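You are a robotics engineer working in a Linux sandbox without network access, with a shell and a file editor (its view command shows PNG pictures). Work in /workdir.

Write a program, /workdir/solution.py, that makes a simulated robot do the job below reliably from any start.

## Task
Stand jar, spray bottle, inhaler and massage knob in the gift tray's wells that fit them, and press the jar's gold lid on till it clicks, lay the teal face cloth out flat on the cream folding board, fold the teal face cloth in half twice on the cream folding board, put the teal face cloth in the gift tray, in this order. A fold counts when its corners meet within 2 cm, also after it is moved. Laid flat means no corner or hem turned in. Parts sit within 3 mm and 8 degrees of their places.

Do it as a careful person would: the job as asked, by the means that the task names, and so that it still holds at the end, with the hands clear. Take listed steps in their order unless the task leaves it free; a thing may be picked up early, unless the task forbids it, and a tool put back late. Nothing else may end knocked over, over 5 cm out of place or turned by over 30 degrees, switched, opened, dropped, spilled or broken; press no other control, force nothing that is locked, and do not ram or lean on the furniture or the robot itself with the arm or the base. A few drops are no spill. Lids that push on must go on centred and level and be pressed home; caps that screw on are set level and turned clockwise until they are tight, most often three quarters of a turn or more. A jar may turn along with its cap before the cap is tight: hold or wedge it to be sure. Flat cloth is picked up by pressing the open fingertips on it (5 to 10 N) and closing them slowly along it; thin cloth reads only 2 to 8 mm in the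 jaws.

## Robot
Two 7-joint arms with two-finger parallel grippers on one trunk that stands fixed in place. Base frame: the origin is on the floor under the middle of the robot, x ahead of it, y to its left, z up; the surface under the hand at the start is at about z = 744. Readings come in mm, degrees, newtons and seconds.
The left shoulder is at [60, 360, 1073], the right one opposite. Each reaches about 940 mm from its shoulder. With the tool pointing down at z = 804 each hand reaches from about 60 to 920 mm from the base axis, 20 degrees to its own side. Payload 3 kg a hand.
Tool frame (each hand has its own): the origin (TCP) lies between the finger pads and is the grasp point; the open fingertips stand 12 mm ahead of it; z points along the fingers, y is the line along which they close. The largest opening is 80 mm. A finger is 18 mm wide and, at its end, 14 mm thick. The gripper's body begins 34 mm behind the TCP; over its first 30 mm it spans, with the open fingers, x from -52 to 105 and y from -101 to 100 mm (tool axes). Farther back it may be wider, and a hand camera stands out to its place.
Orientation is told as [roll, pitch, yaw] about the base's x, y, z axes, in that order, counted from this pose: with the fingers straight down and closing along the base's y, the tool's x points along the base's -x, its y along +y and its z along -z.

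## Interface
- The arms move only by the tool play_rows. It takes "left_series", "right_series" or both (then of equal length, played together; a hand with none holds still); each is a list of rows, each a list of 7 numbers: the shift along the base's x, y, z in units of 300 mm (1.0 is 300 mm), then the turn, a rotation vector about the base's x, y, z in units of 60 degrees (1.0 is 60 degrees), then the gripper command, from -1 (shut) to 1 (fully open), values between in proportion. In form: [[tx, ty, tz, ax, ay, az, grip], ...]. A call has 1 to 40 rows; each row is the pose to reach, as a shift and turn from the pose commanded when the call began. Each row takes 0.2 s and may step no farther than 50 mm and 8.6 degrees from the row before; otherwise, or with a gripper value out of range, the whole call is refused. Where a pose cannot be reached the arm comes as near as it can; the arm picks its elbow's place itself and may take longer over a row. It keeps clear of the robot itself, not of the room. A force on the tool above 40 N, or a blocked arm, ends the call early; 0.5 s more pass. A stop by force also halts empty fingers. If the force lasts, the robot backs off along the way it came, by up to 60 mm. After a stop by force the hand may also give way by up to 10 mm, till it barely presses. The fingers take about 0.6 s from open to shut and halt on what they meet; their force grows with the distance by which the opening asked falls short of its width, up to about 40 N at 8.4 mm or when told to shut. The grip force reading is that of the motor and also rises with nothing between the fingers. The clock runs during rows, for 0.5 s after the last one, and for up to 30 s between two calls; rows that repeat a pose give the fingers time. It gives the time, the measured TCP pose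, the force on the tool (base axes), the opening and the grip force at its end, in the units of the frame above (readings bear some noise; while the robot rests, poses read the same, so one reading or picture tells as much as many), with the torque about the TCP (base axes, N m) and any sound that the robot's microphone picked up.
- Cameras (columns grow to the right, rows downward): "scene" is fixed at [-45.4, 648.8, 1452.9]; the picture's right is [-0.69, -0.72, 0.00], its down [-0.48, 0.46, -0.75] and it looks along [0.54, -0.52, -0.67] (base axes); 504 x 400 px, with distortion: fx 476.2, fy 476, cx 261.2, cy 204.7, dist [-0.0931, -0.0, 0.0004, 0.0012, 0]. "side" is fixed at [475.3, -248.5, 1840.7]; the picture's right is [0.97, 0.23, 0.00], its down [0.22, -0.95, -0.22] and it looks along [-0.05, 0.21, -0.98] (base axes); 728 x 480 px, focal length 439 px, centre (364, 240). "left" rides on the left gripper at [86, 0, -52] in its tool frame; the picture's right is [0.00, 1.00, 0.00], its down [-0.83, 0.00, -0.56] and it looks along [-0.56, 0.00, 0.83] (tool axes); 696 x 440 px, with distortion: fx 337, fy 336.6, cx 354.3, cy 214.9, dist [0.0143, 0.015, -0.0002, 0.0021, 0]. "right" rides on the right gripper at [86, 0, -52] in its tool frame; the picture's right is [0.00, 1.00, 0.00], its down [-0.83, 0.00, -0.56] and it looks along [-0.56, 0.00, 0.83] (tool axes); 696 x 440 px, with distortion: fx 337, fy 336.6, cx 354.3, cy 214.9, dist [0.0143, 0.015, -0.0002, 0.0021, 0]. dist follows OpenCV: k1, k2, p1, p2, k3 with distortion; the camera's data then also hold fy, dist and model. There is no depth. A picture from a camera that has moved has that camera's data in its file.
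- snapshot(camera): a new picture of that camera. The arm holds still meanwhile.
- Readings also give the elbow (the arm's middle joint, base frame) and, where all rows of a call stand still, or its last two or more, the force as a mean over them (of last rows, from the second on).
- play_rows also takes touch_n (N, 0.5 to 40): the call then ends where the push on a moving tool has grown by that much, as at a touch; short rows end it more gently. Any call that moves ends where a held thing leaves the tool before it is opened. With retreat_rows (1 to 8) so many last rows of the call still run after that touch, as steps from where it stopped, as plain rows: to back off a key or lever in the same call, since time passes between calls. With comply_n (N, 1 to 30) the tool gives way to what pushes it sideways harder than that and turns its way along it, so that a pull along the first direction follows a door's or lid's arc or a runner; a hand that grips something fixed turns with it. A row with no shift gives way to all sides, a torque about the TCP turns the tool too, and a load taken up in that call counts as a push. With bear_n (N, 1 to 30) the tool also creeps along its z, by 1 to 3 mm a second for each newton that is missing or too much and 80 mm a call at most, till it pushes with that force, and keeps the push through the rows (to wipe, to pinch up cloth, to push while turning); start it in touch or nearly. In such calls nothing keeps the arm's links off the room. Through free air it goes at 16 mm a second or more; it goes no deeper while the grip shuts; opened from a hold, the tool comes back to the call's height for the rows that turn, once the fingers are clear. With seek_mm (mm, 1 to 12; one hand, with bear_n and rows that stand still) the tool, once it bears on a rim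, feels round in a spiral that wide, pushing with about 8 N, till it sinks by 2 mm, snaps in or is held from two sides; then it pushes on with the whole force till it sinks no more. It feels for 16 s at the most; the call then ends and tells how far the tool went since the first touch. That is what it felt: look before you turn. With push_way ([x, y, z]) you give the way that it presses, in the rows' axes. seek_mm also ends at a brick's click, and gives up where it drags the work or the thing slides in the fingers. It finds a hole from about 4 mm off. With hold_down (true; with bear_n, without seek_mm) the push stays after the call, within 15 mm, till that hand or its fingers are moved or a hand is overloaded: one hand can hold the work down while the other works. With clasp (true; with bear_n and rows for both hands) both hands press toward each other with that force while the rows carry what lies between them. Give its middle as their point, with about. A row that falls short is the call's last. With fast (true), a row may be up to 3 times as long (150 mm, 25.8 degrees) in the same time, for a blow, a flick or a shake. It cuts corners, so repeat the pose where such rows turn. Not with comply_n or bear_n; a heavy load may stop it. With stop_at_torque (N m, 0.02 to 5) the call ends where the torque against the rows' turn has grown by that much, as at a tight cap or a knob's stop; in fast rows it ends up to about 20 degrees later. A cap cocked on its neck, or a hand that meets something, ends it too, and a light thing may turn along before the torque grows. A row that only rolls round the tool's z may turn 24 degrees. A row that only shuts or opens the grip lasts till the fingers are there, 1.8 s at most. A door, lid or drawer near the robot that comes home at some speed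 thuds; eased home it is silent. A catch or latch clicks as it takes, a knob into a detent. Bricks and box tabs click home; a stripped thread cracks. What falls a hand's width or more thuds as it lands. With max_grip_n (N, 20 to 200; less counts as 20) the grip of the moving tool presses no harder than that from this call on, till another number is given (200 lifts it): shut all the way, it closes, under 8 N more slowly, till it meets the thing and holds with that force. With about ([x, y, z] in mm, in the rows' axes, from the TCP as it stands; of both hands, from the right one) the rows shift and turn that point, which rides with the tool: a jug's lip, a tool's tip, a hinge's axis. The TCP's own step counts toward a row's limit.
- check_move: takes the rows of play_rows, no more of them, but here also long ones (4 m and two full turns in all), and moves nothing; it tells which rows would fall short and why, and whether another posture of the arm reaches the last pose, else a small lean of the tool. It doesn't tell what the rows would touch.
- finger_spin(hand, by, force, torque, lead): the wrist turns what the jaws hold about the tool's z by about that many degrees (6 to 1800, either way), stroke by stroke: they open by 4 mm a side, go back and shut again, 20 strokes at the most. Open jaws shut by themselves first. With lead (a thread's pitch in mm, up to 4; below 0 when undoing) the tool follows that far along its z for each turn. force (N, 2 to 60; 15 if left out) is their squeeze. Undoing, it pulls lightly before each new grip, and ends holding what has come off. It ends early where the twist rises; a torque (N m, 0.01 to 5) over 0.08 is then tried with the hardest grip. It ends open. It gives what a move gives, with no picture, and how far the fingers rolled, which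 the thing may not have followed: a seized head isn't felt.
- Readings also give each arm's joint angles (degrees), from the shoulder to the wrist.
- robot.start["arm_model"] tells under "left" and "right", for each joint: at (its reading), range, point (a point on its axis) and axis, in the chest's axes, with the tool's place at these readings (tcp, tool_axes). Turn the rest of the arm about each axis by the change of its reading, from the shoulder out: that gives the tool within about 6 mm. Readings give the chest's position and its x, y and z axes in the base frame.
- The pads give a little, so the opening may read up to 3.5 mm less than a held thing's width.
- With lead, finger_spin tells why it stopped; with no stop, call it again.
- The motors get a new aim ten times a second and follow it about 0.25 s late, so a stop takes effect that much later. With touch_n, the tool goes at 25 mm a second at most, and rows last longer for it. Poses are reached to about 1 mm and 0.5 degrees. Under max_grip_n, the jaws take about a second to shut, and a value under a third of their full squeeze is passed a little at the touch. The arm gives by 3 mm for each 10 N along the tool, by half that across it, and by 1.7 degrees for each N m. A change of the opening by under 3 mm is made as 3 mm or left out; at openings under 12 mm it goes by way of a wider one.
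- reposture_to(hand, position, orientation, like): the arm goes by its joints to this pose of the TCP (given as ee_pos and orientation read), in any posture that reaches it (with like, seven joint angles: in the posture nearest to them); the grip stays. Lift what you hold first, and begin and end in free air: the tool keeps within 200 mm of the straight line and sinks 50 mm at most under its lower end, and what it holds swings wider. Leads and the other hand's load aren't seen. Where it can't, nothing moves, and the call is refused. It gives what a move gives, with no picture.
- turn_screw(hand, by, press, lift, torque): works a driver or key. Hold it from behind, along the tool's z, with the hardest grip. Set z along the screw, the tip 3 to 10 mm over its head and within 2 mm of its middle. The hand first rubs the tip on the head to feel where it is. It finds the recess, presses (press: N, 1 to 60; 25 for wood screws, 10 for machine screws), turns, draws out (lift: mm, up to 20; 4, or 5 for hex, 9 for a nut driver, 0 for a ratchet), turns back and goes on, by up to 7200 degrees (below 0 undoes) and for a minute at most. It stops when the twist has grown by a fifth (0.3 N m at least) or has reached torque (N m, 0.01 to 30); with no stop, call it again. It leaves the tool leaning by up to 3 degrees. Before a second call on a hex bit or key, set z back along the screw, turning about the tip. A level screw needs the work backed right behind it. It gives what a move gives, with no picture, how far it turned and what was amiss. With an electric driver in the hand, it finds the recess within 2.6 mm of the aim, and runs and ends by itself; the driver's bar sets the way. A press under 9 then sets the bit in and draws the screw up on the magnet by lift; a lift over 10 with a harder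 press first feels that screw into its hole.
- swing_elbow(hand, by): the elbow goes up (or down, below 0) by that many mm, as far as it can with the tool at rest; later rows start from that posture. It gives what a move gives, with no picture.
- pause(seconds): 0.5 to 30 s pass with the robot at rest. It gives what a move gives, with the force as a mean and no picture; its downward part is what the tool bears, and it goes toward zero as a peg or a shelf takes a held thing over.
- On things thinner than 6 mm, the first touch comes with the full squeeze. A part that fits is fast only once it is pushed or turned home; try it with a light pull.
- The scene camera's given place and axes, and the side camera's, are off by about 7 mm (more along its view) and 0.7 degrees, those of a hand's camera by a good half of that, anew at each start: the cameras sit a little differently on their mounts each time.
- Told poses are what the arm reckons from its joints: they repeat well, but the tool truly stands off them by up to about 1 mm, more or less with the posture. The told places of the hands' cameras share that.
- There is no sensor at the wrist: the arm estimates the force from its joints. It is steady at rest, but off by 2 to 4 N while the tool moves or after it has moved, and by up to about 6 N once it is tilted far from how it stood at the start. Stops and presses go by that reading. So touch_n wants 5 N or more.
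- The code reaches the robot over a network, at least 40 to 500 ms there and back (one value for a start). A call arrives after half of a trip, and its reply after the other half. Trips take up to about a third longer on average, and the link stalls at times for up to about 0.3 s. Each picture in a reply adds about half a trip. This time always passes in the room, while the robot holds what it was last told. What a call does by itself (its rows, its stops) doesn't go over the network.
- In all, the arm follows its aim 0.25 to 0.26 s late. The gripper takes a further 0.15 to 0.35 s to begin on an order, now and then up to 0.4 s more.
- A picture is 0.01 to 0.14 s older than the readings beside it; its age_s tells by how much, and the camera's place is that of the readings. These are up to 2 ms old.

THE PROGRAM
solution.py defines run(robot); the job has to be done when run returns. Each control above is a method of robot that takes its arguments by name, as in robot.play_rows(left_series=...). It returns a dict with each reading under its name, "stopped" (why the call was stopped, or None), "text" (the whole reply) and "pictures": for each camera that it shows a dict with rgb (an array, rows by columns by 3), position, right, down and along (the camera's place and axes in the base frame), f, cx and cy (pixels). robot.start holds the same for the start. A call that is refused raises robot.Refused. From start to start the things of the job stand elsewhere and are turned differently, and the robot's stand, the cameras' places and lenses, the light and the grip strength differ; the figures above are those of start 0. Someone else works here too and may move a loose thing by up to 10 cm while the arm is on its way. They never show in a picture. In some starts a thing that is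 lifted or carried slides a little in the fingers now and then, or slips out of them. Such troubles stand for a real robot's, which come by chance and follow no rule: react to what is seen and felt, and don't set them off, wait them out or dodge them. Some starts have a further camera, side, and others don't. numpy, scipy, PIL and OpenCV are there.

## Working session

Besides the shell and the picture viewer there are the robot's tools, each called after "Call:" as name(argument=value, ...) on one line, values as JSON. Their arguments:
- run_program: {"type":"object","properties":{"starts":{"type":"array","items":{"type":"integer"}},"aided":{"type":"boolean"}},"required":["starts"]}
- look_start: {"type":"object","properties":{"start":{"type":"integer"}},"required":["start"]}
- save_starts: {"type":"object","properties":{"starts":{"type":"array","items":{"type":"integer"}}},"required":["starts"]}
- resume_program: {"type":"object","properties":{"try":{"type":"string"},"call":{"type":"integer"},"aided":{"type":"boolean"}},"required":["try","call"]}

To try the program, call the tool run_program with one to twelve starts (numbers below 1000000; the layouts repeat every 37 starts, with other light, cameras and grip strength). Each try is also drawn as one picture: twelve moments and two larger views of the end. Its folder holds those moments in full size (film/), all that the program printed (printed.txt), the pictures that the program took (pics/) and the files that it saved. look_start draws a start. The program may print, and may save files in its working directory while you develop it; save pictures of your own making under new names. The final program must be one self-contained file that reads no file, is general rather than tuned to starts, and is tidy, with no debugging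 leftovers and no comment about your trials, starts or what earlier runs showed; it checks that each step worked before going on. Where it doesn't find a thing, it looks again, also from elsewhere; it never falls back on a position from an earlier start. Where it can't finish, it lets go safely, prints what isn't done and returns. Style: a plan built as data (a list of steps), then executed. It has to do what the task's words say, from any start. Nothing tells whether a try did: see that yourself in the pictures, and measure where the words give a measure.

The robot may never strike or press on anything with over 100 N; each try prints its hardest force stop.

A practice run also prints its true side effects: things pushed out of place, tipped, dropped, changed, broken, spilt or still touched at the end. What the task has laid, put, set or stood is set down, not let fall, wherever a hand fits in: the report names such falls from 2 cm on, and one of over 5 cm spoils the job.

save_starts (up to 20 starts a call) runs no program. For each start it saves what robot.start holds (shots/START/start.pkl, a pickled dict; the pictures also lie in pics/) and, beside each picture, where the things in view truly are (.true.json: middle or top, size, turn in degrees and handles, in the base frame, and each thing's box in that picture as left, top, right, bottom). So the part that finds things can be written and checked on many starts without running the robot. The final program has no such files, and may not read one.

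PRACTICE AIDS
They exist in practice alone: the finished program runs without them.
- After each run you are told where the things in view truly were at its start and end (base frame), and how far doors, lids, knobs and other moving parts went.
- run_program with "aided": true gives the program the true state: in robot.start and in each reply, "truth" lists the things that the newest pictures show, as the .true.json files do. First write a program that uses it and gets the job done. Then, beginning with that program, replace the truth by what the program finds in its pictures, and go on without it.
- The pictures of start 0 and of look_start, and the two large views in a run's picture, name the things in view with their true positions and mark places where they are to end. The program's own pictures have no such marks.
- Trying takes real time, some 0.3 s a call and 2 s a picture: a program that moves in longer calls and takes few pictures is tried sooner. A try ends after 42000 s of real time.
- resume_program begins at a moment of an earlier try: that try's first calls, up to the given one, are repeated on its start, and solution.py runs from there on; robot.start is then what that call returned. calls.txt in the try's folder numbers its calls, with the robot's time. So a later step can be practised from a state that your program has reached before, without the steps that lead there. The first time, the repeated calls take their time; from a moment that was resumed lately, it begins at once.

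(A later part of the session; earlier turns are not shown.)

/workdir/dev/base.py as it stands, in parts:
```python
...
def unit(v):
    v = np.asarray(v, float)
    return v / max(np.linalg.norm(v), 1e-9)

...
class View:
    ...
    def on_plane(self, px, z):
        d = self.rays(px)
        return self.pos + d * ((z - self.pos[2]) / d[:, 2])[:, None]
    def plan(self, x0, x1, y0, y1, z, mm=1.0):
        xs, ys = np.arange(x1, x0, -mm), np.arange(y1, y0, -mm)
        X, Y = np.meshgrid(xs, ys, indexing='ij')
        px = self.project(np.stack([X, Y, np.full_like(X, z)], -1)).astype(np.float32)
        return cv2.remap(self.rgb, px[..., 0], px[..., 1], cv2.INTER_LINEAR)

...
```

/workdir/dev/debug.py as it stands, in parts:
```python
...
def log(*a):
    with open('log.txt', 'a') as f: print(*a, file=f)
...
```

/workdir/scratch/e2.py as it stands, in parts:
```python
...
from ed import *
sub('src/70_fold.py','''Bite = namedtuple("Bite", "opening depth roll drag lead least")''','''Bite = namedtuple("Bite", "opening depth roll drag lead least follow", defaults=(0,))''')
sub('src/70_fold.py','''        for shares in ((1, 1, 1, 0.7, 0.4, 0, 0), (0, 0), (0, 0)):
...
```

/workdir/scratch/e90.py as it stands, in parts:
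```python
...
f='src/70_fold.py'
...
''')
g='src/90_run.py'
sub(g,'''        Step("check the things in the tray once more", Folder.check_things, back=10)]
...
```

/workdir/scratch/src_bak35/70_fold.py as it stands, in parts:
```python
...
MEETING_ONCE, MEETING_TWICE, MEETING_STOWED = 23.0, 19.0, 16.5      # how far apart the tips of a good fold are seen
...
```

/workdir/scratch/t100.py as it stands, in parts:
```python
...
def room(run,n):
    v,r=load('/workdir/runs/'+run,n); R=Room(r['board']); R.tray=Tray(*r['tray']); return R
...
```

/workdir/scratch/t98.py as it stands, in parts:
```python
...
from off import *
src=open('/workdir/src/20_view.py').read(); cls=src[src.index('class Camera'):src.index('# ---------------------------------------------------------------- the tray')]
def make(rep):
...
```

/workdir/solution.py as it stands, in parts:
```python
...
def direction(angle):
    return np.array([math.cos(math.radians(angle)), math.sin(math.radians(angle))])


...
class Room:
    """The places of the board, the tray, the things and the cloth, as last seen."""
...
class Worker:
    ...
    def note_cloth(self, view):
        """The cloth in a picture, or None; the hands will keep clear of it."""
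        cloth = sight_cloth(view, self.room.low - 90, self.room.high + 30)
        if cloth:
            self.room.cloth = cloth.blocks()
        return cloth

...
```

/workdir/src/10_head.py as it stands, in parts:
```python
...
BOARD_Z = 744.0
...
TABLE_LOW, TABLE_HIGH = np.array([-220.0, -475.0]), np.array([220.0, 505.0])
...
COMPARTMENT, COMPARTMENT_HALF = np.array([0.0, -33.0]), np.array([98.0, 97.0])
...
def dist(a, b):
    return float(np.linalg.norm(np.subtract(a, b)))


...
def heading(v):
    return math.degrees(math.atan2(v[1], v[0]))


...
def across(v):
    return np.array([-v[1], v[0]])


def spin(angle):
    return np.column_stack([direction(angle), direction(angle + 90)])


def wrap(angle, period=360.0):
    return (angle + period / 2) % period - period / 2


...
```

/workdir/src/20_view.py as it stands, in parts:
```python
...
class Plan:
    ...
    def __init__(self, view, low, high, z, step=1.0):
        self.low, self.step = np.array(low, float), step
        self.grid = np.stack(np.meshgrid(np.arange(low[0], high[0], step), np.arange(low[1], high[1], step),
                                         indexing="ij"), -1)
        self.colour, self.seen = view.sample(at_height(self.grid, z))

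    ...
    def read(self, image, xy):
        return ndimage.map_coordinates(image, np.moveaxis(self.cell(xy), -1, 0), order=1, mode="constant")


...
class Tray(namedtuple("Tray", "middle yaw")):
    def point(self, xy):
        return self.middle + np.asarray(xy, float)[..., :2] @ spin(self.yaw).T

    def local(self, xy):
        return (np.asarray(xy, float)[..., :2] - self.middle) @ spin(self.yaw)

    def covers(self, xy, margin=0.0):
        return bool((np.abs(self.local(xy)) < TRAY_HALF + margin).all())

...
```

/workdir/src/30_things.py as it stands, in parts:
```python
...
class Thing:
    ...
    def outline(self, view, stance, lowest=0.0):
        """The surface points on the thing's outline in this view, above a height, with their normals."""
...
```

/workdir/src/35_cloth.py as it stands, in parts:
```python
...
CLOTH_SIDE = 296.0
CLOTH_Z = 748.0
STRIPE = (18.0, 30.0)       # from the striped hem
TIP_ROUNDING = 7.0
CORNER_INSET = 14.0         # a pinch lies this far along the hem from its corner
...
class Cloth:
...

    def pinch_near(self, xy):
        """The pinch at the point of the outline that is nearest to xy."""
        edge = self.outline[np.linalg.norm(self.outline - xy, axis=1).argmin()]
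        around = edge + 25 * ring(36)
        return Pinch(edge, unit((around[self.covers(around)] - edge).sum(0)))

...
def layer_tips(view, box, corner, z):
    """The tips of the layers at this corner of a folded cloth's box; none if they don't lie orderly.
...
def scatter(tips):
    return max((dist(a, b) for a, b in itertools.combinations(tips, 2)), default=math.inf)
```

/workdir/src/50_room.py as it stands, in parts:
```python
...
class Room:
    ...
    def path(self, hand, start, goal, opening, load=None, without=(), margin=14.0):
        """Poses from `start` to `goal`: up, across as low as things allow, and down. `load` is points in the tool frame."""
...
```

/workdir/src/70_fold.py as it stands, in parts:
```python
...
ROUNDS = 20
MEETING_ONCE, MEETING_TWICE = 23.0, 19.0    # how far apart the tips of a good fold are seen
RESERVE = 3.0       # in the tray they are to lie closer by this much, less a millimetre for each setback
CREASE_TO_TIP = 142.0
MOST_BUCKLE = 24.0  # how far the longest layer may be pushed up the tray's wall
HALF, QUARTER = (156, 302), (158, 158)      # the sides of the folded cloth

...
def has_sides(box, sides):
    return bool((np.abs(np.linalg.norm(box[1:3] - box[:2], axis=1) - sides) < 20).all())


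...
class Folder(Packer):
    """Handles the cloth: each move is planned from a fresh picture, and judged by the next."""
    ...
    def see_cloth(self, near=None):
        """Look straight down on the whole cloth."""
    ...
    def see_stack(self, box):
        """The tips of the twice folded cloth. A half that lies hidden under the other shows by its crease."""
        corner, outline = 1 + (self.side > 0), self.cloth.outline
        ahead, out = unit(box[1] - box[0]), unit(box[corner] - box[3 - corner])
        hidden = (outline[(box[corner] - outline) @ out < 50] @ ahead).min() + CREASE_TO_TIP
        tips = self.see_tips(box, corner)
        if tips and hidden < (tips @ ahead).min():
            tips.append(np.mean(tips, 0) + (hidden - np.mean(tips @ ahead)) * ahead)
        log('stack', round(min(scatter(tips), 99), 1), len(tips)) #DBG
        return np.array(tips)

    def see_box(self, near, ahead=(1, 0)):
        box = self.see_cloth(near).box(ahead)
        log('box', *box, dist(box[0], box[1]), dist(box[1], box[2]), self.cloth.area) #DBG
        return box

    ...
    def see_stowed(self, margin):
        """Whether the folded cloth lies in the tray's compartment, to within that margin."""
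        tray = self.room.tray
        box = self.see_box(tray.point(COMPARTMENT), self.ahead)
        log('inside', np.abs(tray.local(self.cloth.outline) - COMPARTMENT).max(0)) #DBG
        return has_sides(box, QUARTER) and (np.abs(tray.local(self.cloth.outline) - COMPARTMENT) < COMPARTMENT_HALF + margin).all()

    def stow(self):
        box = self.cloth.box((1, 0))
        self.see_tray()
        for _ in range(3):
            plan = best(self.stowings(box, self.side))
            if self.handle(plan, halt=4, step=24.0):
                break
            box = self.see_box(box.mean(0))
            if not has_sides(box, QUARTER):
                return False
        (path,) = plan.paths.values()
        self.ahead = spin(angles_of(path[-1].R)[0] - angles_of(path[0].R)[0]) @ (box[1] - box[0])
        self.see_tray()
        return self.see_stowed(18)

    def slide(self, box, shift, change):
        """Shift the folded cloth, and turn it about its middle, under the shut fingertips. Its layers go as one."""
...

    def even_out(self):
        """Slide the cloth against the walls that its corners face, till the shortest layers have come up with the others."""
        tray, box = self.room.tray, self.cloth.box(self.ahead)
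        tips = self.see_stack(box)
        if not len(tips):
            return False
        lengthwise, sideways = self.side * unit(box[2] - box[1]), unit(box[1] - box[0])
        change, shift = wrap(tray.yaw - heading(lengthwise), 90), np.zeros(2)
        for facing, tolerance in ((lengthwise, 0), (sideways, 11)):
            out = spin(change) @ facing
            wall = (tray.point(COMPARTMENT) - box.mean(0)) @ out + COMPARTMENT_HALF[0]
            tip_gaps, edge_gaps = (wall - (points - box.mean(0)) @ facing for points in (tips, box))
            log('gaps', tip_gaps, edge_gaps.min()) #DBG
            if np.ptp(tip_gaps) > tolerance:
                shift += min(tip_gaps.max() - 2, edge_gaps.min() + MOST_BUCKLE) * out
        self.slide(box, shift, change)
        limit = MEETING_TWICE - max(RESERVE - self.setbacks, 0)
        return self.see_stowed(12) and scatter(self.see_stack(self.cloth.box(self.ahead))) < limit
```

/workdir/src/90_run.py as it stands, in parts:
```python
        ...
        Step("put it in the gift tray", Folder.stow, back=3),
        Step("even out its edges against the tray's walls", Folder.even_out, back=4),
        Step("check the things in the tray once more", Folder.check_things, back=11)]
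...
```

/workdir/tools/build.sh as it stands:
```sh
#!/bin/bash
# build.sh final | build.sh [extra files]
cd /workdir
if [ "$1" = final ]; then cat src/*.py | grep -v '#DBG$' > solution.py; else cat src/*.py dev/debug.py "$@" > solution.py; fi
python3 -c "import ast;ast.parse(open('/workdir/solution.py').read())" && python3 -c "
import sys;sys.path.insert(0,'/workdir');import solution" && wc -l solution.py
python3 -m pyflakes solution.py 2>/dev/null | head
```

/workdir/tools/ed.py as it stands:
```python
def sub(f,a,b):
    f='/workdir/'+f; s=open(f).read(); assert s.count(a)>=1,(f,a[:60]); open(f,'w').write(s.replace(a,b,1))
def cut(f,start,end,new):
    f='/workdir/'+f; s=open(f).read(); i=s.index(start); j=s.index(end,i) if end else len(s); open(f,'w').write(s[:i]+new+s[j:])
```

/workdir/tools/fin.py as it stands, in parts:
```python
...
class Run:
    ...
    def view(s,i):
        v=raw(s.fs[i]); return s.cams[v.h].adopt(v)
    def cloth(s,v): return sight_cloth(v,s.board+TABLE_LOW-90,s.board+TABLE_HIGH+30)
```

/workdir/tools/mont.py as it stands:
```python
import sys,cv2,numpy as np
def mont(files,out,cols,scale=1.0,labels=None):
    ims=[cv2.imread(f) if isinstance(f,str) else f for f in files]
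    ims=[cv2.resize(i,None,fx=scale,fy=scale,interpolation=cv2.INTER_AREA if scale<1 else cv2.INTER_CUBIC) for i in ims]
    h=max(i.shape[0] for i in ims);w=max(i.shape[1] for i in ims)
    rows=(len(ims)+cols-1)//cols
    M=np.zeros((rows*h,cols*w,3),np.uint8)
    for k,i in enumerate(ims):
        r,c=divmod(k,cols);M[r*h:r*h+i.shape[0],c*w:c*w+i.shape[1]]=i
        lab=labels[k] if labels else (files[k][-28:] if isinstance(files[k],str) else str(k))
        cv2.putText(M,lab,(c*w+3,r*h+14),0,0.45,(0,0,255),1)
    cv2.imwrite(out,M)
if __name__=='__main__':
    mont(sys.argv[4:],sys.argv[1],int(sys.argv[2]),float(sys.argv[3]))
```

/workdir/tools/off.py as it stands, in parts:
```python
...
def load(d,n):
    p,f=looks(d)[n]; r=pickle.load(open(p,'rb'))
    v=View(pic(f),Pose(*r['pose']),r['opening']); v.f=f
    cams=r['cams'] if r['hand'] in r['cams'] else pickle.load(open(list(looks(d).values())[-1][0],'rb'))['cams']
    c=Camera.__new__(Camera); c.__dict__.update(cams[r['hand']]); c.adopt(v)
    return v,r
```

```bash
cd /workdir; cat > scratch/t134.py <<'E'
import sys; sys.path.insert(0,'/workdir/tools')
from off import *
D=pickle.load(open('scratch/stacks.pkl','rb'))
def H(c): return scatter([p[:2] for p in c])
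print('inside: outline sides, in | foot768 sides, in | true')
for e in D:
    if e['kind']=='inside':
        tr=Tray(*e['tray']); r=[]
        for p in (e['outline'],e['foot'][768]):
            s=sorted(cv2.minAreaRect(p.astype(np.float32))[1]); r.append('%3.0f %3.0f in %3.0f'%(*s,(np.abs(tr.local(p)-COMPARTMENT)-COMPARTMENT_HALF).max()))
        tc=e['true']
        print(e['run'][:3],e['run'][-3:],e['phase'][:4]+e['phase'][-1],' | '.join(r),'| %.0f zmax %.0f'%(H(tc),tc[:,2].max()))
E
python3 scratch/t134.py; for d in runs/051_*; do echo $d $(stat -c %y $d/calls.txt | cut -c1-19) $(stat -c %w $d | cut -c1-19) $(tail -1 $d/calls.txt | cut -c1-40); done; nproc
```

```text
inside: outline sides, in | foot768 sides, in | true
054 149 stoww 157 169 in  -7 | 150 151 in -12 | 24 zmax 763
054 149 even2 149 184 in  30 | 143 164 in  10 | 26 zmax 758
054 150 stoww 156 157 in  -7 | 146 146 in -16 | 15 zmax 769
054 150 even2 148 159 in  -3 | 141 148 in  -2 | 9 zmax 771
054 152 stoww 153 154 in -20 | 145 146 in -20 | 16 zmax 769
054 152 even2 149 155 in   1 | 143 145 in  -2 | 15 zmax 769
054 153 stoww 152 165 in  -9 | 146 148 in -12 | 12 zmax 765
054 153 even2 150 179 in  11 | 143 161 in   3 | 4 zmax 781
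054 153 stoww 159 159 in -10 | 142 151 in -10 | 18 zmax 768
054 153 even2 153 169 in   9 | 146 152 in   1 | 11 zmax 779
054 154 stoww 153 159 in -11 | 146 146 in -23 | 21 zmax 767
054 154 even2 145 162 in   5 | 139 149 in   0 | 8 zmax 769
054 155 stoww 153 166 in   2 | 149 151 in -11 | 14 zmax 766
054 155 even2 151 161 in   2 | 145 149 in   2 | 11 zmax 766
054 156 stoww 149 161 in -13 | 143 148 in -21 | 15 zmax 769
054 156 even2 146 168 in  16 | 138 154 in   2 | 2 zmax 770
054 156 stoww 157 161 in -10 | 149 150 in -16 | 17 zmax 766
054 156 even2 147 175 in  18 | 140 161 in   3 | 18 zmax 766
054 156 stoww 154 156 in -13 | 143 147 in -17 | 10 zmax 767
054 157 stoww 153 156 in -10 | 143 146 in -18 | 9 zmax 767
054 157 even2 148 160 in  -1 | 141 147 in  -5 | 8 zmax 769
054 158 stoww 154 156 in -10 | 144 147 in -18 | 10 zmax 765
054 158 even2 148 159 in  -2 | 141 148 in  -2 | 5 zmax 766
054 159 stoww 157 165 in   6 | 147 150 in -12 | 23 zmax 771
054 159 even2 149 157 in   8 | 141 143 in   8 | 35 zmax 768
054 159 stoww 157 164 in  15 | 145 150 in  -4 | 23 zmax 772
054 159 even2 149 155 in   7 | 139 143 in   7 | 39 zmax 769
054 160 stoww 153 159 in  -7 | 145 147 in -14 | 11 zmax 770
054 160 even2 146 159 in   4 | 141 145 in   2 | 12 zmax 770
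runs/051_start174 1970-01-01 00:00:00 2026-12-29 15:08:59 480 1262.8 s play_rows
runs/051_start175 1970-01-01 00:00:00 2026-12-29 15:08:56 276 676.6 s play_rows
runs/051_start176 1970-01-01 00:00:00 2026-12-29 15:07:55 607 1493.0 s play_rows
runs/051_start177 1970-01-01 00:00:00 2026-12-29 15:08:48 757 2772.7 s play_rows
runs/051_start178 1970-01-01 00:00:00 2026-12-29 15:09:01 292 612.2 s play_rows
runs/051_start179 1970-01-01 00:00:00 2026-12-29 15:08:55 306 670.3 s play_rows
runs/051_start180 1970-01-01 00:00:00 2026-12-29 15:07:53 251 548.2 s play_rows
runs/051_start181 1970-01-01 00:00:00 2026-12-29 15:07:55 452 1139.7 s play_rows
runs/051_start182 1970-01-01 00:00:00 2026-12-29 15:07:54 588 1477.6 s play_rows
runs/051_start183 1970-01-01 00:00:00 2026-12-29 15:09:02 506 1464.9 s play_rows
runs/051_start184 1970-01-01 00:00:00 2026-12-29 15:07:53 241 519.2 s play_rows
runs/051_start185 1970-01-01 00:00:00 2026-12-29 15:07:54 246 503.2 s play_rows
2
```

```bash
cd /workdir; cat > scratch/t135.py <<'E'
import sys; sys.path.insert(0,'/workdir/tools')
from off import *
D=pickle.load(open('scratch/stacks.pkl','rb'))
def H(c): return scatter([p[:2] for p in c])
for ph in ('fold_again','even_out','even_out2'):
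    print(ph)
    for e in D:
        if e['kind']!='stack' or e['phase']!=ph or not len(e['tips']): continue
        box=e['box']; corner=1+(e['side']>0); a,o=unit(box[1]-box[0]),unit(box[corner]-box[3-corner])
        c=e['true'][:,:2]; r=[]
        for p in (e['outline'],e['foot'][768]):
            t=list(e['tips']); hid=(p[(box[corner]-p)@o<50]@a).min()+142
            if hid<(e['tips']@a).min(): t.append(np.mean(t,0)+(hid-np.mean(t@a))*a)
            t=np.array(t)
            r.append('%2.0f (s %2.0f o %2.0f) w %2.0f'%(scatter(list(t)),np.ptp(t@a),np.ptp(t@o),scatter(list(np.c_[t@a,0.8*(t@o)]))))
        print(' ',e['run'][1:3],e['run'][-3:],'true %2.0f (s %2.0f o %2.0f)'%(H(c),np.ptp(c@a),np.ptp(c@o)),' | '.join(r if r[0]!=r[1] else r[:1]))
E
python3 scratch/t135.py
```

```text
fold_again
  54 149 true 16 (s  6 o 16) 15 (s  8 o 15) w 12
  54 149 true 127 (s 62 o 117) 32 (s 13 o 30) w 26
  54 150 true 12 (s  3 o 12) 13 (s  9 o 13) w 11 | 13 (s  7 o 13) w 11
  54 151 true 31 (s  9 o 31) 30 (s 13 o 30) w 24
  54 151 true 120 (s 56 o 112) 74 (s 58 o 56) w 67
  54 151 true 10 (s  4 o  9) 11 (s  7 o 11) w  9
  54 152 true 15 (s  3 o 15) 20 (s 10 o 20) w 16
  54 152 true  9 (s  9 o  8) 13 (s 10 o 13) w 11
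  54 153 true 14 (s 10 o 12) 20 (s 11 o 19) w 17
  54 153 true 14 (s 11 o 11) 18 (s  8 o 17) w 15
  54 153 true 14 (s 12 o 14) 17 (s 11 o 15) w 14
  54 154 true 11 (s  9 o 11) 14 (s 12 o 10) w 13
  54 155 true 10 (s  4 o 10) 15 (s 10 o 15) w 12 | 15 (s  9 o 15) w 12
  54 156 true 11 (s  9 o  8) 14 (s  8 o 13) w 11
  54 156 true 13 (s  4 o 13) 18 (s  8 o 17) w 14 | 18 (s  7 o 17) w 14
  54 156 true 12 (s  4 o 12) 12 (s  9 o 12) w 10
  54 157 true  8 (s  5 o  8) 10 (s  8 o  9) w  9
  54 158 true  9 (s  8 o  8) 14 (s 11 o 12) w 12
  54 159 true  8 (s  4 o  8) 13 (s  5 o 13) w 11
  54 159 true 12 (s  4 o 12) 57 (s  2 o 57) w 45
  54 159 true 11 (s 10 o 11) 12 (s 11 o  9) w 12
  54 160 true 10 (s  9 o  8) 18 (s 12 o 15) w 16
even_out
  54 149 true 24 (s 14 o 20) 23 (s 13 o 21) w 19
  54 150 true 15 (s  9 o 13) 13 (s  5 o 13) w 10
  54 152 true 16 (s 14 o 12) 12 (s  9 o 10) w 11
  54 153 true 12 (s  4 o 12) 20 (s  9 o 20) w 16
  54 153 true 18 (s  9 o 15) 17 (s  8 o 17) w 14
  54 154 true 21 (s  5 o 21) 26 (s 10 o 25) w 21
  54 155 true 14 (s  8 o 12) 12 (s  8 o 12) w 10
  54 156 true 15 (s 11 o 10) 21 (s 11 o 20) w 18
  54 156 true 17 (s  6 o 16) 17 (s 11 o 17) w 14 | 17 (s 12 o 17) w 14
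  54 156 true 10 (s  9 o 10) 12 (s  6 o 11) w 10
  54 157 true  9 (s  8 o  8) 15 (s 10 o 10) w 13
  54 158 true 10 (s  3 o 10) 15 (s  6 o 14) w 12
  54 159 true 23 (s  8 o 23) 29 (s 27 o 26) w 28 | 26 (s  9 o 26) w 21
  54 159 true 23 (s  9 o 21) 25 (s 25 o 20) w 25 | 20 (s  6 o 20) w 16
  54 160 true 11 (s 10 o 10) 17 (s  9 o 17) w 15
even_out2
  54 150 true  9 (s  9 o  6) 11 (s 11 o  9) w 11
  54 152 true 15 (s 13 o  8)  8 (s  7 o  6) w  7
  54 153 true 11 (s 10 o  5) 14 (s 10 o 11) w 13
  54 154 true  8 (s  2 o  8) 13 (s  9 o 12) w 11
  54 155 true 11 (s  7 o 10) 11 (s  9 o 10) w  9
  54 157 true  8 (s  8 o  4) 14 (s 14 o  7) w 14
  54 158 true  5 (s  3 o  4) 10 (s 10 o  5) w 10
  54 159 true 35 (s 31 o 17) 24 (s 22 o 17) w 22 | 24 (s 17 o 17) w 21
  54 159 true 39 (s 37 o 12) 22 (s 22 o  9) w 22 | 15 (s 13 o  9) w 14
  54 160 true 12 (s 12 o  3) 12 (s 10 o  8) w 11
```

```bash
cd /workdir; cp -r src scratch/src_bak37; python3 - <<'E'
import sys; sys.path.insert(0,'tools')
from ed import *
sub('src/20_view.py',"        self.low, self.step = np.array(low, float), step\n","        self.low, self.step, self.eye = np.array(low, float), step, view.place\n")
sub('src/35_cloth.py',"CLOTH_Z = 748.0\n","CLOTH_Z = 748.0\nSTACK_Z = 768.0             # the top of the twice folded cloth\n")
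sub('src/35_cloth.py','''    def pinch_near(self, xy):''','''    def footprint(self):
        """Points round the twice folded cloth. Away from the camera the outline is that of its top, and looks too wide."""
        eye = self.plan.eye
        scale = (eye[2] - STACK_Z) / (eye[2] - CLOTH_Z)
        raised, beyond = (eye[:2] + (self.outline - eye[:2]) * factor for factor in (scale, 1 / scale))
        return np.vstack([raised[self.covers(raised)], self.outline[self.covers(beyond)]])

    def pinch_near(self, xy):''')
s=open('src/70_fold.py').read()
i=s.index('    def even_out(self):')
s=s[:i]+'''    def even_out(self):
        """Slide the cloth against the wall that its corners face, till the shortest layer has come up with the others."""
        tray, box = self.room.tray, self.cloth.box(self.ahead)
        before = self.see_stack(box)
        if not len(before):
            return False
        facing = self.side * unit(box[2] - box[1])
        change = wrap(tray.yaw - heading(facing), 90)
        out = spin(change) @ facing
        wall = (tray.point(COMPARTMENT) - box.mean(0)) @ out + COMPARTMENT_HALF[0]
        tip_gaps, edge_gaps = (wall - (points - box.mean(0)) @ facing for points in (before, box))
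        self.slide(box, min(tip_gaps.max() - 2, edge_gaps.min() + MOST_BUCKLE) * out, change)
        after = self.see_stack(self.cloth.box(self.ahead)) if self.see_stowed(8) else []
        if not len(after):
            return False
        sideways = max(np.ptp(before @ across(facing)), np.ptp(after @ across(out)))
        log('EVEN', round(change), tip_gaps, edge_gaps.min().round(), 'M', round(scatter(before)), 'u', np.ptp(after @ out).round(1), 'v', sideways.round(1)) #DBG
        return math.hypot(0.8 * np.ptp(after @ out), sideways) < MEETING_STOWED - max(RESERVE - self.setbacks, 0)
'''
open('src/70_fold.py','w').write(s)
sub('src/70_fold.py','''MEETING_ONCE, MEETING_TWICE = 23.0, 19.0    # how far apart the tips of a good fold are seen
RESERVE = 3.0 ''','''MEETING_ONCE, MEETING_TWICE, MEETING_STOWED = 23.0, 21.0, 19.0      # how far apart the tips of a good fold are seen
RESERVE = 2.0 ''')
sub('src/70_fold.py',"HALF, QUARTER = (156, 302), (158, 158)      # the sides of the folded cloth","HALF, QUARTER = (156, 302), (158, 158)      # the sides of the folded cloth's outline\nFOOTPRINT = 150.0")
sub('src/70_fold.py',"corner, outline = 1 + (self.side > 0), self.cloth.outline","corner, outline = 1 + (self.side > 0), self.cloth.footprint()")
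sub('src/70_fold.py','''        box = self.see_box(tray.point(COMPARTMENT), self.ahead)
        log('inside', np.abs(tray.local(self.cloth.outline) - COMPARTMENT).max(0)) #DBG
        return has_sides(box, QUARTER) and (np.abs(tray.local(self.cloth.outline) - COMPARTMENT) < COMPARTMENT_HALF + margin).all()
''','''        points = tray.local(self.see_cloth(tray.point(COMPARTMENT)).footprint()) - COMPARTMENT
        sides = np.array(cv2.minAreaRect(points.astype(np.float32))[1])
        log('inside', np.abs(points).max(0), sides) #DBG
        return (np.abs(sides - FOOTPRINT) < 20).all() and (np.abs(points) < COMPARTMENT_HALF + margin).all()
''')
sub('src/70_fold.py',"return self.see_stowed(18)","return self.see_stowed(15)")
sub('src/90_run.py',"tray's walls","tray's wall")
E
grep -n "see_box" src/*.py; cat scratch/t122.py; cat tools/fin.py
```

```text
src/70_fold.py:327:    def see_box(self, near, ahead=(1, 0)):
src/70_fold.py:335:        box = self.see_box(tips[1:3].mean(0) - (70, 0))
src/70_fold.py:343:            box = self.see_box(box.mean(0) + (0, done * self.side * CLOTH_SIDE / 4))
src/70_fold.py:363:            box = self.see_box(box.mean(0))
import sys; sys.path.insert(0,'/workdir/tools'); sys.path.insert(0,'/workdir/scratch')
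from fin import *
for s in range(174,186):
    r=Run(f'051_start{s}'); n=len(r.fs)
    P=[json.load(open(f[:-4]+'.json'))['position'] for f in r.fs]
    print(s,end=': ')
    for i in range(max(n-130,20),n-1):
        if P[i][2]>1150 and P[i+1][2]<1020:
            cl=r.cloth(r.view(i))
            if not cl: continue
            box=cl.box((1,0))
            kind='Q' if has_sides(box,QUARTER) else 'H' if has_sides(box,HALF) else None
            if not kind: continue
            onb=(np.abs(box.mean(0)-r.board)<150).all()
            if not onb: continue
            if kind=='H':
                o=[]
                for k,corner in enumerate((1,2)):
                    t=np.array(layer_tips(r.view(i+1+k),box,corner,BOARD_Z+17))
                    o.append('%.0f(a%.0f)'%(scatter(list(t)),np.ptp(t@unit(box[1]-box[0]))) if len(t) else '--')
                print('H',*o,end=' ')
            else:
                v=r.view(i+1); aim=v.on_plane(np.array([[354.,215.]]),760)[0]
                corner=min((1,2),key=lambda c:dist(box[c],aim))
                ahead,out=unit(box[1]-box[0]),unit(box[corner]-box[3-corner])
                hidden=(cl.outline[(box[corner]-cl.outline)@out<50]@ahead).min()+CREASE_TO_TIP
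                t=layer_tips(v,box,corner,BOARD_Z+17)
                if t and hidden<(np.array(t)@ahead).min(): t.append(np.mean(t,0)+(hidden-np.mean(np.array(t)@ahead))*ahead)
                t=np.array(t)
                print('Q %.0f (side %.0f out %.0f) |'%((scatter(list(t)),np.ptp(t@ahead),np.ptp(t@out)) if len(t) else (99,0,0)),end=' ')
    print()
"""Views of a run of the final build, calibrated as the program does."""
from off import *
def raw(f):
    d=pic(f); C=np.array([d[k] for k in('right','down','along')]).T
    M=np.array([[0,1,0],[-0.829,0,-0.559],[-0.559,0,0.829]]).T
    u,_,vt=np.linalg.svd(C@M.T); R=u@vt
    v=View(d,Pose(np.array(d['position'])-R@CAMERA_SPOT,R),80); v.f=f; v.n=int(os.path.basename(f).split('_')[0]); v.h=f.split('_')[-1][:-4]
    return v
def files(d): return sorted([f for f in glob.glob(d+'/pics/*.png') if not os.path.basename(f).startswith('000')],key=lambda f:int(os.path.basename(f).split('_')[0]))
def clocks(d): return [float(l.split()[1]) for l in open(d+'/calls.txt') if 'snapshot' in l]
class Run:
    def __init__(s,name):
        s.d=d='/workdir/runs/'+name; s.fs=files(d); s.t=clocks(d)
        s.calls=[int(l.split()[0]) for l in open(d+'/calls.txt') if 'snapshot' in l]
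        p=f'/workdir/scratch/cam_{name}.pkl'
        if os.path.exists(p): cs=pickle.load(open(p,'rb'))
        else:
            vs=[raw(f) for f in s.fs[:6]]; b=find_board(vs[:2])
            cs={h:Camera([v for v in vs if v.h==h],b).__dict__ for h in HANDS}; pickle.dump(cs,open(p,'wb'))
        s.cams={}
        for h in HANDS: s.cams[h]=Camera.__new__(Camera); s.cams[h].__dict__.update(cs[h])
        s.board=np.mean([c.board for c in s.cams.values()],0)
    def view(s,i):
        v=raw(s.fs[i]); return s.cams[v.h].adopt(v)
    def cloth(s,v): return sight_cloth(v,s.board+TABLE_LOW-90,s.board+TABLE_HIGH+30)
```

```bash
cd /workdir; python3 - <<'E'
import sys; sys.path.insert(0,'tools')
from ed import *
sub('src/70_fold.py','''    def see_box(self, near, ahead=(1, 0)):
        box = self.see_cloth(near).box(ahead)''','''    def see_box(self, near):
        box = self.see_cloth(near).box((1, 0))''')
E
cat > scratch/t136.py <<'E'
import sys; sys.path.insert(0,'/workdir/tools'); sys.path.insert(0,'/workdir/scratch')
from fin import *
for s in range(174,186):
    r=Run(f'051_start{s}'); n=len(r.fs)
    P=[json.load(open(f[:-4]+'.json'))['position'] for f in r.fs]
    print(s,end=': ')
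    for i in range(max(n-12,20),n-1):
        if P[i][2]>1150 and P[i+1][2]<1020:
            v0=r.view(i); cl=r.cloth(v0)
            if not cl: continue
            box=cl.box((1,0))
            if (np.abs(box.mean(0)-r.board)<150).all(): continue
            fp=cl.footprint(); sides=sorted(cv2.minAreaRect(fp.astype(np.float32))[1])
            low,high=r.board+TABLE_LOW,r.board+TABLE_HIGH
            v=r.view(i+1); aim=v.on_plane(np.array([[354.,215.]]),760)[0]
            corner=min(range(4),key=lambda c:dist(box[c],aim))
            t=np.array(layer_tips(v,box,corner,BOARD_Z+17))
            a,o=unit(box[corner]-box[corner-1]),unit(box[corner]-box[(corner+1)%4])
            print('sides %.0f %.0f'%tuple(sides),'tips', (round(np.ptp(t@a)),round(np.ptp(t@o))) if len(t) else None,end=' | ')
    print()
E
timeout 500 python3 scratch/t136.py; sed -n 1,200p src/40_arms.py
```

```text
174: sides 147 155 tips (16, 10) | sides 143 157 tips (7, 5) | 
175: sides 146 147 tips (12, 16) | sides 145 148 tips (6, 16) | 
176: sides 147 151 tips (16, 15) | sides 140 149 tips (9, 17) | 
177: sides 145 152 tips None | sides 147 148 tips (9, 7) | 
178: sides 145 151 tips (14, 12) | sides 144 145 tips (10, 13) | 
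179: sides 146 154 tips (14, 7) | sides 143 157 tips (8, 8) | 
180: sides 146 150 tips (14, 1) | sides 141 150 tips (9, 1) | 
181: sides 146 147 tips (11, 6) | sides 147 147 tips (6, 5) | 
182: sides 148 149 tips (16, 6) | sides 140 149 tips (10, 6) | 
183: sides 146 149 tips (17, 7) | sides 140 150 tips (9, 7) | 
184: sides 144 150 tips (22, 8) | sides 137 154 tips (12, 4) | 
185: sides 149 150 tips (13, 5) | sides 144 152 tips (10, 6) | 


# ---------------------------------------------------------------- the arms

FELL_SHORT = "the arm fell short"


def box_points(x, y, z, step=12.0):
    """Points on the surface of a box."""
    grid = np.stack(np.meshgrid(*[np.linspace(a, b, math.ceil((b - a) / step) + 1) for a, b in (x, y, z)], indexing="ij"), -1)
    inner = np.zeros(grid.shape[:3], bool)
    inner[1:-1, 1:-1, 1:-1] = True
    return grid[~inner]


HAND_BODY = np.vstack([box_points((-20, 20), (-101, 101), (-74, -34), 14), box_points((-52, -28), (-16, 16), (-90, -43)),
                       box_points((68, 108), (-16, 16), (-76, -36), 14), box_points((20, 68), (-6, 6), (-80, -62)),
                       box_points((-22, 22), (-101, 101), (-100, -99), 25),
                       *(at_height(radius * ring(12), z) for radius, z in ((52, -110), (52, -150), (52, -200), (32, -290)))])


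@functools.lru_cache(maxsize=32)
def hand_points(opening):
    """Points on the hand, in its tool frame."""
    finger = np.array([[x, opening / 2 + share * thickness, z] for x in (-9.5, 0, 9.5) for share in (0, 0.5, 1)
                       for z, thickness in ((FINGERTIP, 14), (4, 14), (-6, 16), (-16, 20), (-26, 25))])
    return np.vstack([finger, finger * (1, -1, 1), HAND_BODY])


def bearing(hand, xy):
    return heading(np.asarray(xy)[:2] - SHOULDER[hand][:2])


def stretch(hand, pose):
    """How far the wrist lies from the shoulder."""
    arm = pose.p - WRIST_BACK * pose.R[:, 2] - SHOULDER[hand]
    along = arm @ pose.R[:, 2]
    return math.hypot(along, np.linalg.norm(arm - along * pose.R[:, 2]) - WRIST_OFFSET)


def wrist_bend(hand, pose):
    """How far the tool points below the line of the forearm, with the elbow up, and how far aside."""
    ahead = direction(bearing(hand, pose.p))
    lean = math.atan2(pose.R[:2, 2] @ ahead, -pose.R[2, 2])
    out = dist(pose.p[:2], SHOULDER[hand][:2]) - WRIST_BACK * math.sin(lean) - WRIST_OFFSET * math.cos(lean)
    up = pose.p[2] - SHOULDER[hand][2] - WRIST_BACK * pose.R[2, 2] - WRIST_OFFSET * math.sin(lean)
    length = math.hypot(out, up)
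    corner = math.acos(np.clip((FOREARM ** 2 + length ** 2 - UPPER_ARM ** 2) / (2 * FOREARM * length), -1, 1))
    return math.degrees(math.atan2(up, out) - corner - lean) + 78, math.degrees(math.asin(pose.R[:2, 2] @ across(ahead)))


def reach_left(hand, pose):
    """How well the arm reaches this pose: above 0 it does."""
    length, (bend, aside) = stretch(hand, pose), wrist_bend(hand, pose)
    twist = (angles_of(pose.R)[0] - bearing(hand, pose.p)) * SIDE[hand]
    return min(710 - length, (length - 195) / 3, 115 - twist, twist + 190, 2 * (bend + max(28, abs(aside) - 12)), 2 * (170 - bend))


def hands_apart(poses, opening):
    """The gap between the two hands at these poses."""
    left, right = (poses[hand].p + hand_points(opening) @ poses[hand].R.T for hand in HANDS)
    return cKDTree(left).query(right)[0].min()


class Arms:
    """Moves and pictures of the robot, in absolute poses. Openings are in mm."""

    def __init__(self, robot):
        self.robot, self.reading = robot, robot.start
        self.opening = {hand: 80.0 for hand in HANDS}
        self.cameras = {}
        self.sounds = []

    def pose(self, hand):
        roll, pitch, yaw = self.reading[hand + "_orientation"]
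        return Pose(np.array(self.reading[hand + "_ee_pos"], float), tool(yaw, pitch, roll))

    def width(self, hand):
        return self.reading[hand + "_width"]

    def dropped(self, hand):
        return self.width(hand) < 2 or "left the tool" in (self.reading.get("stopped") or "")

    def twisted(self, hand):
        """Whether the shoulder or the wrist has turned over, so that its joints soon come to their ends."""
        joints = self.reading[hand + "_joint angles"]
        return abs(joints[0] + SIDE[hand] * bearing(hand, self.pose(hand).p)) > 100 or (joints[5] < 0 and abs(joints[4]) > 100)

    def reposture(self, hand, point, yaw):
        """Go to the point by the joints, ending with the elbow up and the fingers down."""
        out = bearing(hand, point)
        with contextlib.suppress(self.robot.Refused):
            self.reading = self.robot.reposture_to(hand=hand, position=point.tolist(), orientation=[0, 0, yaw],
                                                   like=[-SIDE[hand] * out, 10, 0, 115, 0, 55, SIDE[hand] * (yaw - out)])

    def raise_elbow(self, hand):
        with contextlib.suppress(self.robot.Refused):
            self.reading = self.robot.swing_elbow(hand=hand, by=60)

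    def look(self, hand):
        view = View(self.robot.snapshot(camera=hand)["pictures"][hand], self.pose(hand), self.width(hand))
        return self.cameras[hand].adopt(view) if hand in self.cameras else view

    def rows(self, hand, track):
        start = self.pose(hand)
        return [[*((pose.p - start.p) / 300).tolist(),
                 *(Rotation.from_matrix(pose.R @ start.R.T).as_rotvec(degrees=True) / 60).tolist(),
                 float(np.clip(opening / 40 - 1, -1, 1))] for pose, opening in track]

    def play(self, tracks, **options):
        """Play, for each hand, a list of (pose, opening). Returns why it was stopped, or None."""
        count = max(map(len, tracks.values()))
        tracks = {hand: track + track[-1:] * (count - len(track)) for hand, track in tracks.items()}
        done = 0
        while done < count:
            end = min(done + 40, count)
            for hand, track in tracks.items():
                end = next((i for i in range(done + 1, end) if turn_between(self.pose(hand), track[i][0]) > 160), end)
            self.reading = self.robot.play_rows(
                **{hand + "_series": self.rows(hand, track[done:end]) for hand, track in tracks.items()}, **options)
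            self.opening.update({hand: track[end - 1][1] for hand, track in tracks.items()})
            self.sounds.append(self.reading.get("heard"))
            if self.reading["stopped"]:
                return self.reading["stopped"]
            for hand, track in tracks.items():
                here, aim, ahead = self.pose(hand), track[end - 1][0], track[min(end, count - 1)][0]
                short = any(key.startswith(hand + " hand out of reach") for key in self.reading)
                if short and (dist(here.p, aim.p) > 3 or turn_between(here, aim) > 2):
                    return FELL_SHORT
                if end < count and (dist(here.p, ahead.p) > 49 or turn_between(here, ahead) > 8.5):
                    return FELL_SHORT
            done = end
        return None

    def move(self, paths, opening=None, step=42.0, ease=True, **options):
        """Move each hand through its list of poses, all hands in step. Returns why it was stopped, or None."""
        paths = {hand: [self.pose(hand), *path] for hand, path in paths.items()}
        count = max(map(len, paths.values()))
        paths = {hand: path + path[-1:] * (count - len(path)) for hand, path in paths.items()}
        lengths = np.max([[max(dist(a.p, b.p) / step, turn_between(a, b) / 7.0, 1e-4) for a, b in zip(path, path[1:])]
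                          for path in paths.values()], 0)
        marks = np.concatenate([[0], lengths.cumsum()])
        halts = [0] + [i for i in range(1, count - 1) if ease and any(
            unit(path[i].p - path[i - 1].p) @ unit(path[i + 1].p - path[i].p) < 0.5 for path in paths.values())] + [count - 1]
        times = []
        for a, b in zip(marks[halts], marks[halts[1:]]):
            paces = np.array([0.5, *[1.0] * max(math.ceil(b - a - 0.9), 0), 0.4]) if ease and b - a > 0.5 \
                else np.ones(math.ceil(b - a))
            times += list(a + (b - a) * paces.cumsum() / paces.sum())
        places = np.interp(times, marks, np.arange(count))
        legs = np.minimum(places.astype(int), count - 2)
        return self.play({hand: [(between(path[i], path[i + 1], place - i), self.opening[hand] if opening is None else opening)
                                 for i, place in zip(legs, places)] for hand, path in paths.items()}, **options)

    def go(self, hand, *path, **options):
        return self.move({hand: path}, **options)

    def grip(self, hand, opening):
        self.play({hand: [(self.pose(hand), opening)]})

    def press(self, hand, force, rows):
        """Bear straight down with this force."""
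        return self.play({hand: [(self.pose(hand), self.opening[hand])] * rows}, bear_n=force, push_way=[0, 0, -1])

    def pinch(self, poses, opening):
        """Set each hand's open fingertips on the cloth at its pose, and close them slowly along it."""
        self.move({hand: [shifted(pose, 22 * UP)] for hand, pose in poses.items()})
        for hand, pose in poses.items():
            self.go(hand, shifted(pose, -6 * UP), touch_n=5)
        for shares in ((1, 1, 1, 0.7, 0.4, 0, 0), (0, 0), (0, 0)):
            if not self.play({hand: [(self.pose(hand), opening * share) for share in shares] for hand in poses}, bear_n=6):
                break
```

```bash
cd /workdir; sed -i 's/^RESERVE = 2.0 /RESERVE = 3.0 /' src/70_fold.py; tools/build.sh final; grep -n "log(\|DBG" solution.py; cat > scratch/t137.py <<'E'
import sys; sys.path.insert(0,'/workdir/tools'); sys.path.insert(0,'/workdir')
import off, re, glob, numpy as np
import solution as S
for s in (150,154,155,157,160):
    d=f'/workdir/runs/054_start{s}'; ns=[]; seq=[]
    for l in open(d+'/log.txt'):
        m=re.match(r'#(\d+) look',l)
        if m: ns.append(int(m[1]))
        if l.startswith('inside'): seq.append(('in',ns[-1]))
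        if l.startswith('stack'): seq.append(('st',ns[-1]))
    seq=seq[-4:]
    views=[off.load(d,n) for _,n in seq]
    r=views[0][1]
    f=S.Folder.__new__(S.Folder); f.room=S.Room(r['board']); f.room.tray=S.Tray(*r['tray']); f.side=r['extra']['side']; f.setbacks=0
    it=iter(v for v,_ in views)
    f.view_of=lambda *a,**k: next(it)
    def see_cloth(near=None):
        f.cloth=f.note_cloth(next(it)); return f.cloth
    f.see_cloth=see_cloth
    f.see_tips=lambda box,corner: S.layer_tips(next(it),box,corner,S.BOARD_Z+17)
    f.slide=lambda box,shift,change: print('  slide',shift.round(),round(change))
    ok=f.see_stowed(15)
    res=[]
    v=views[1][0]; aim=v.on_plane(np.array([[354.,215.]]),760)[0]
    for a in (0,90,180,270):
        box=f.cloth.box(S.direction(f.room.tray.yaw+a)); res.append((S.dist(box[1+(f.side>0)],aim),a))
    f.ahead=S.direction(f.room.tray.yaw+min(res)[1])
    print(s,[k for k,_ in seq],ok,f.even_out())
E
python3 scratch/t137.py; sed -n '/^ROUNDS/,/^Handling/p' solution.py
```

```text
2362 solution.py
150:    r, g, b = np.moveaxis(np.log(rgb.astype(np.float32) + 8), -1, 0)
  slide [-3. 40.] 2
150 ['in', 'st', 'in', 'st'] True True
  slide [ 1. 40.] -1
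154 ['in', 'st', 'in', 'st'] True True
  slide [ 8. 33.] 11
155 ['in', 'st', 'in', 'st'] True True
  slide [-1. 36.] -1
157 ['in', 'st', 'in', 'st'] True True
  slide [-5. 36.] 6
160 ['in', 'st', 'in', 'st'] True True
ROUNDS = 20
MEETING_ONCE, MEETING_TWICE, MEETING_STOWED = 23.0, 21.0, 19.0      # how far apart the tips of a good fold are seen
RESERVE = 3.0       # in the tray they are to lie closer by this much, less a millimetre for each setback
CREASE_TO_TIP = 142.0
MOST_BUCKLE = 24.0  # how far the longest layer may be pushed up the tray's wall
HALF, QUARTER = (156, 302), (158, 158)      # the sides of the folded cloth's outline
FOOTPRINT = 150.0

FIRST_SKEW = 10.0   # the first fold is made askew, since the second one leaves its outer layer short
STRICTER_AHEAD = (1.5, 1.0)     # so a miss ahead weighs more in it than one to the side

# A pinch: the jaws' opening; how far inside the edge its middle lies; the roll that brings the outer finger down
# beside the layers; how far it draws the cloth toward the edge; how far beyond the TCP the edge falls when let go;
# and the least width that the jaws read with all layers in them.
Bite = namedtuple("Bite", "opening depth roll drag lead least")
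RIDGE = Bite(CLOTH_BITE, 0, 0, 0, 0, 2)
ONE_LAYER = Bite(CLOTH_BITE, 16, 4, 12, 32, 2)
CORNER_TIP = Bite(32.0, 12, 5, 10, 23, 2)
TWO_LAYERS = Bite(CLOTH_BITE, 16, 8, 15, 31, 6.4)
FOUR_LAYERS = Bite(56.0, 24, 12, 0, 43, 10.2)

Handling = namedtuple("Handling", "cost pinches bite paths")     # each path begins with the pose of its pinch
```

```bash
cd /workdir; python3 - <<'E'
import sys; sys.path.insert(0,'tools')
from ed import *
sub('src/70_fold.py',"FOOTPRINT = 150.0\n","FOOTPRINT = 150.0                           # the side of the twice folded cloth, rid of perspective\n")
E
tools/build.sh final; cp solution.py scratch/final_v2.py; cp -r src scratch/src_bak38
```

```text
2362 solution.py
```

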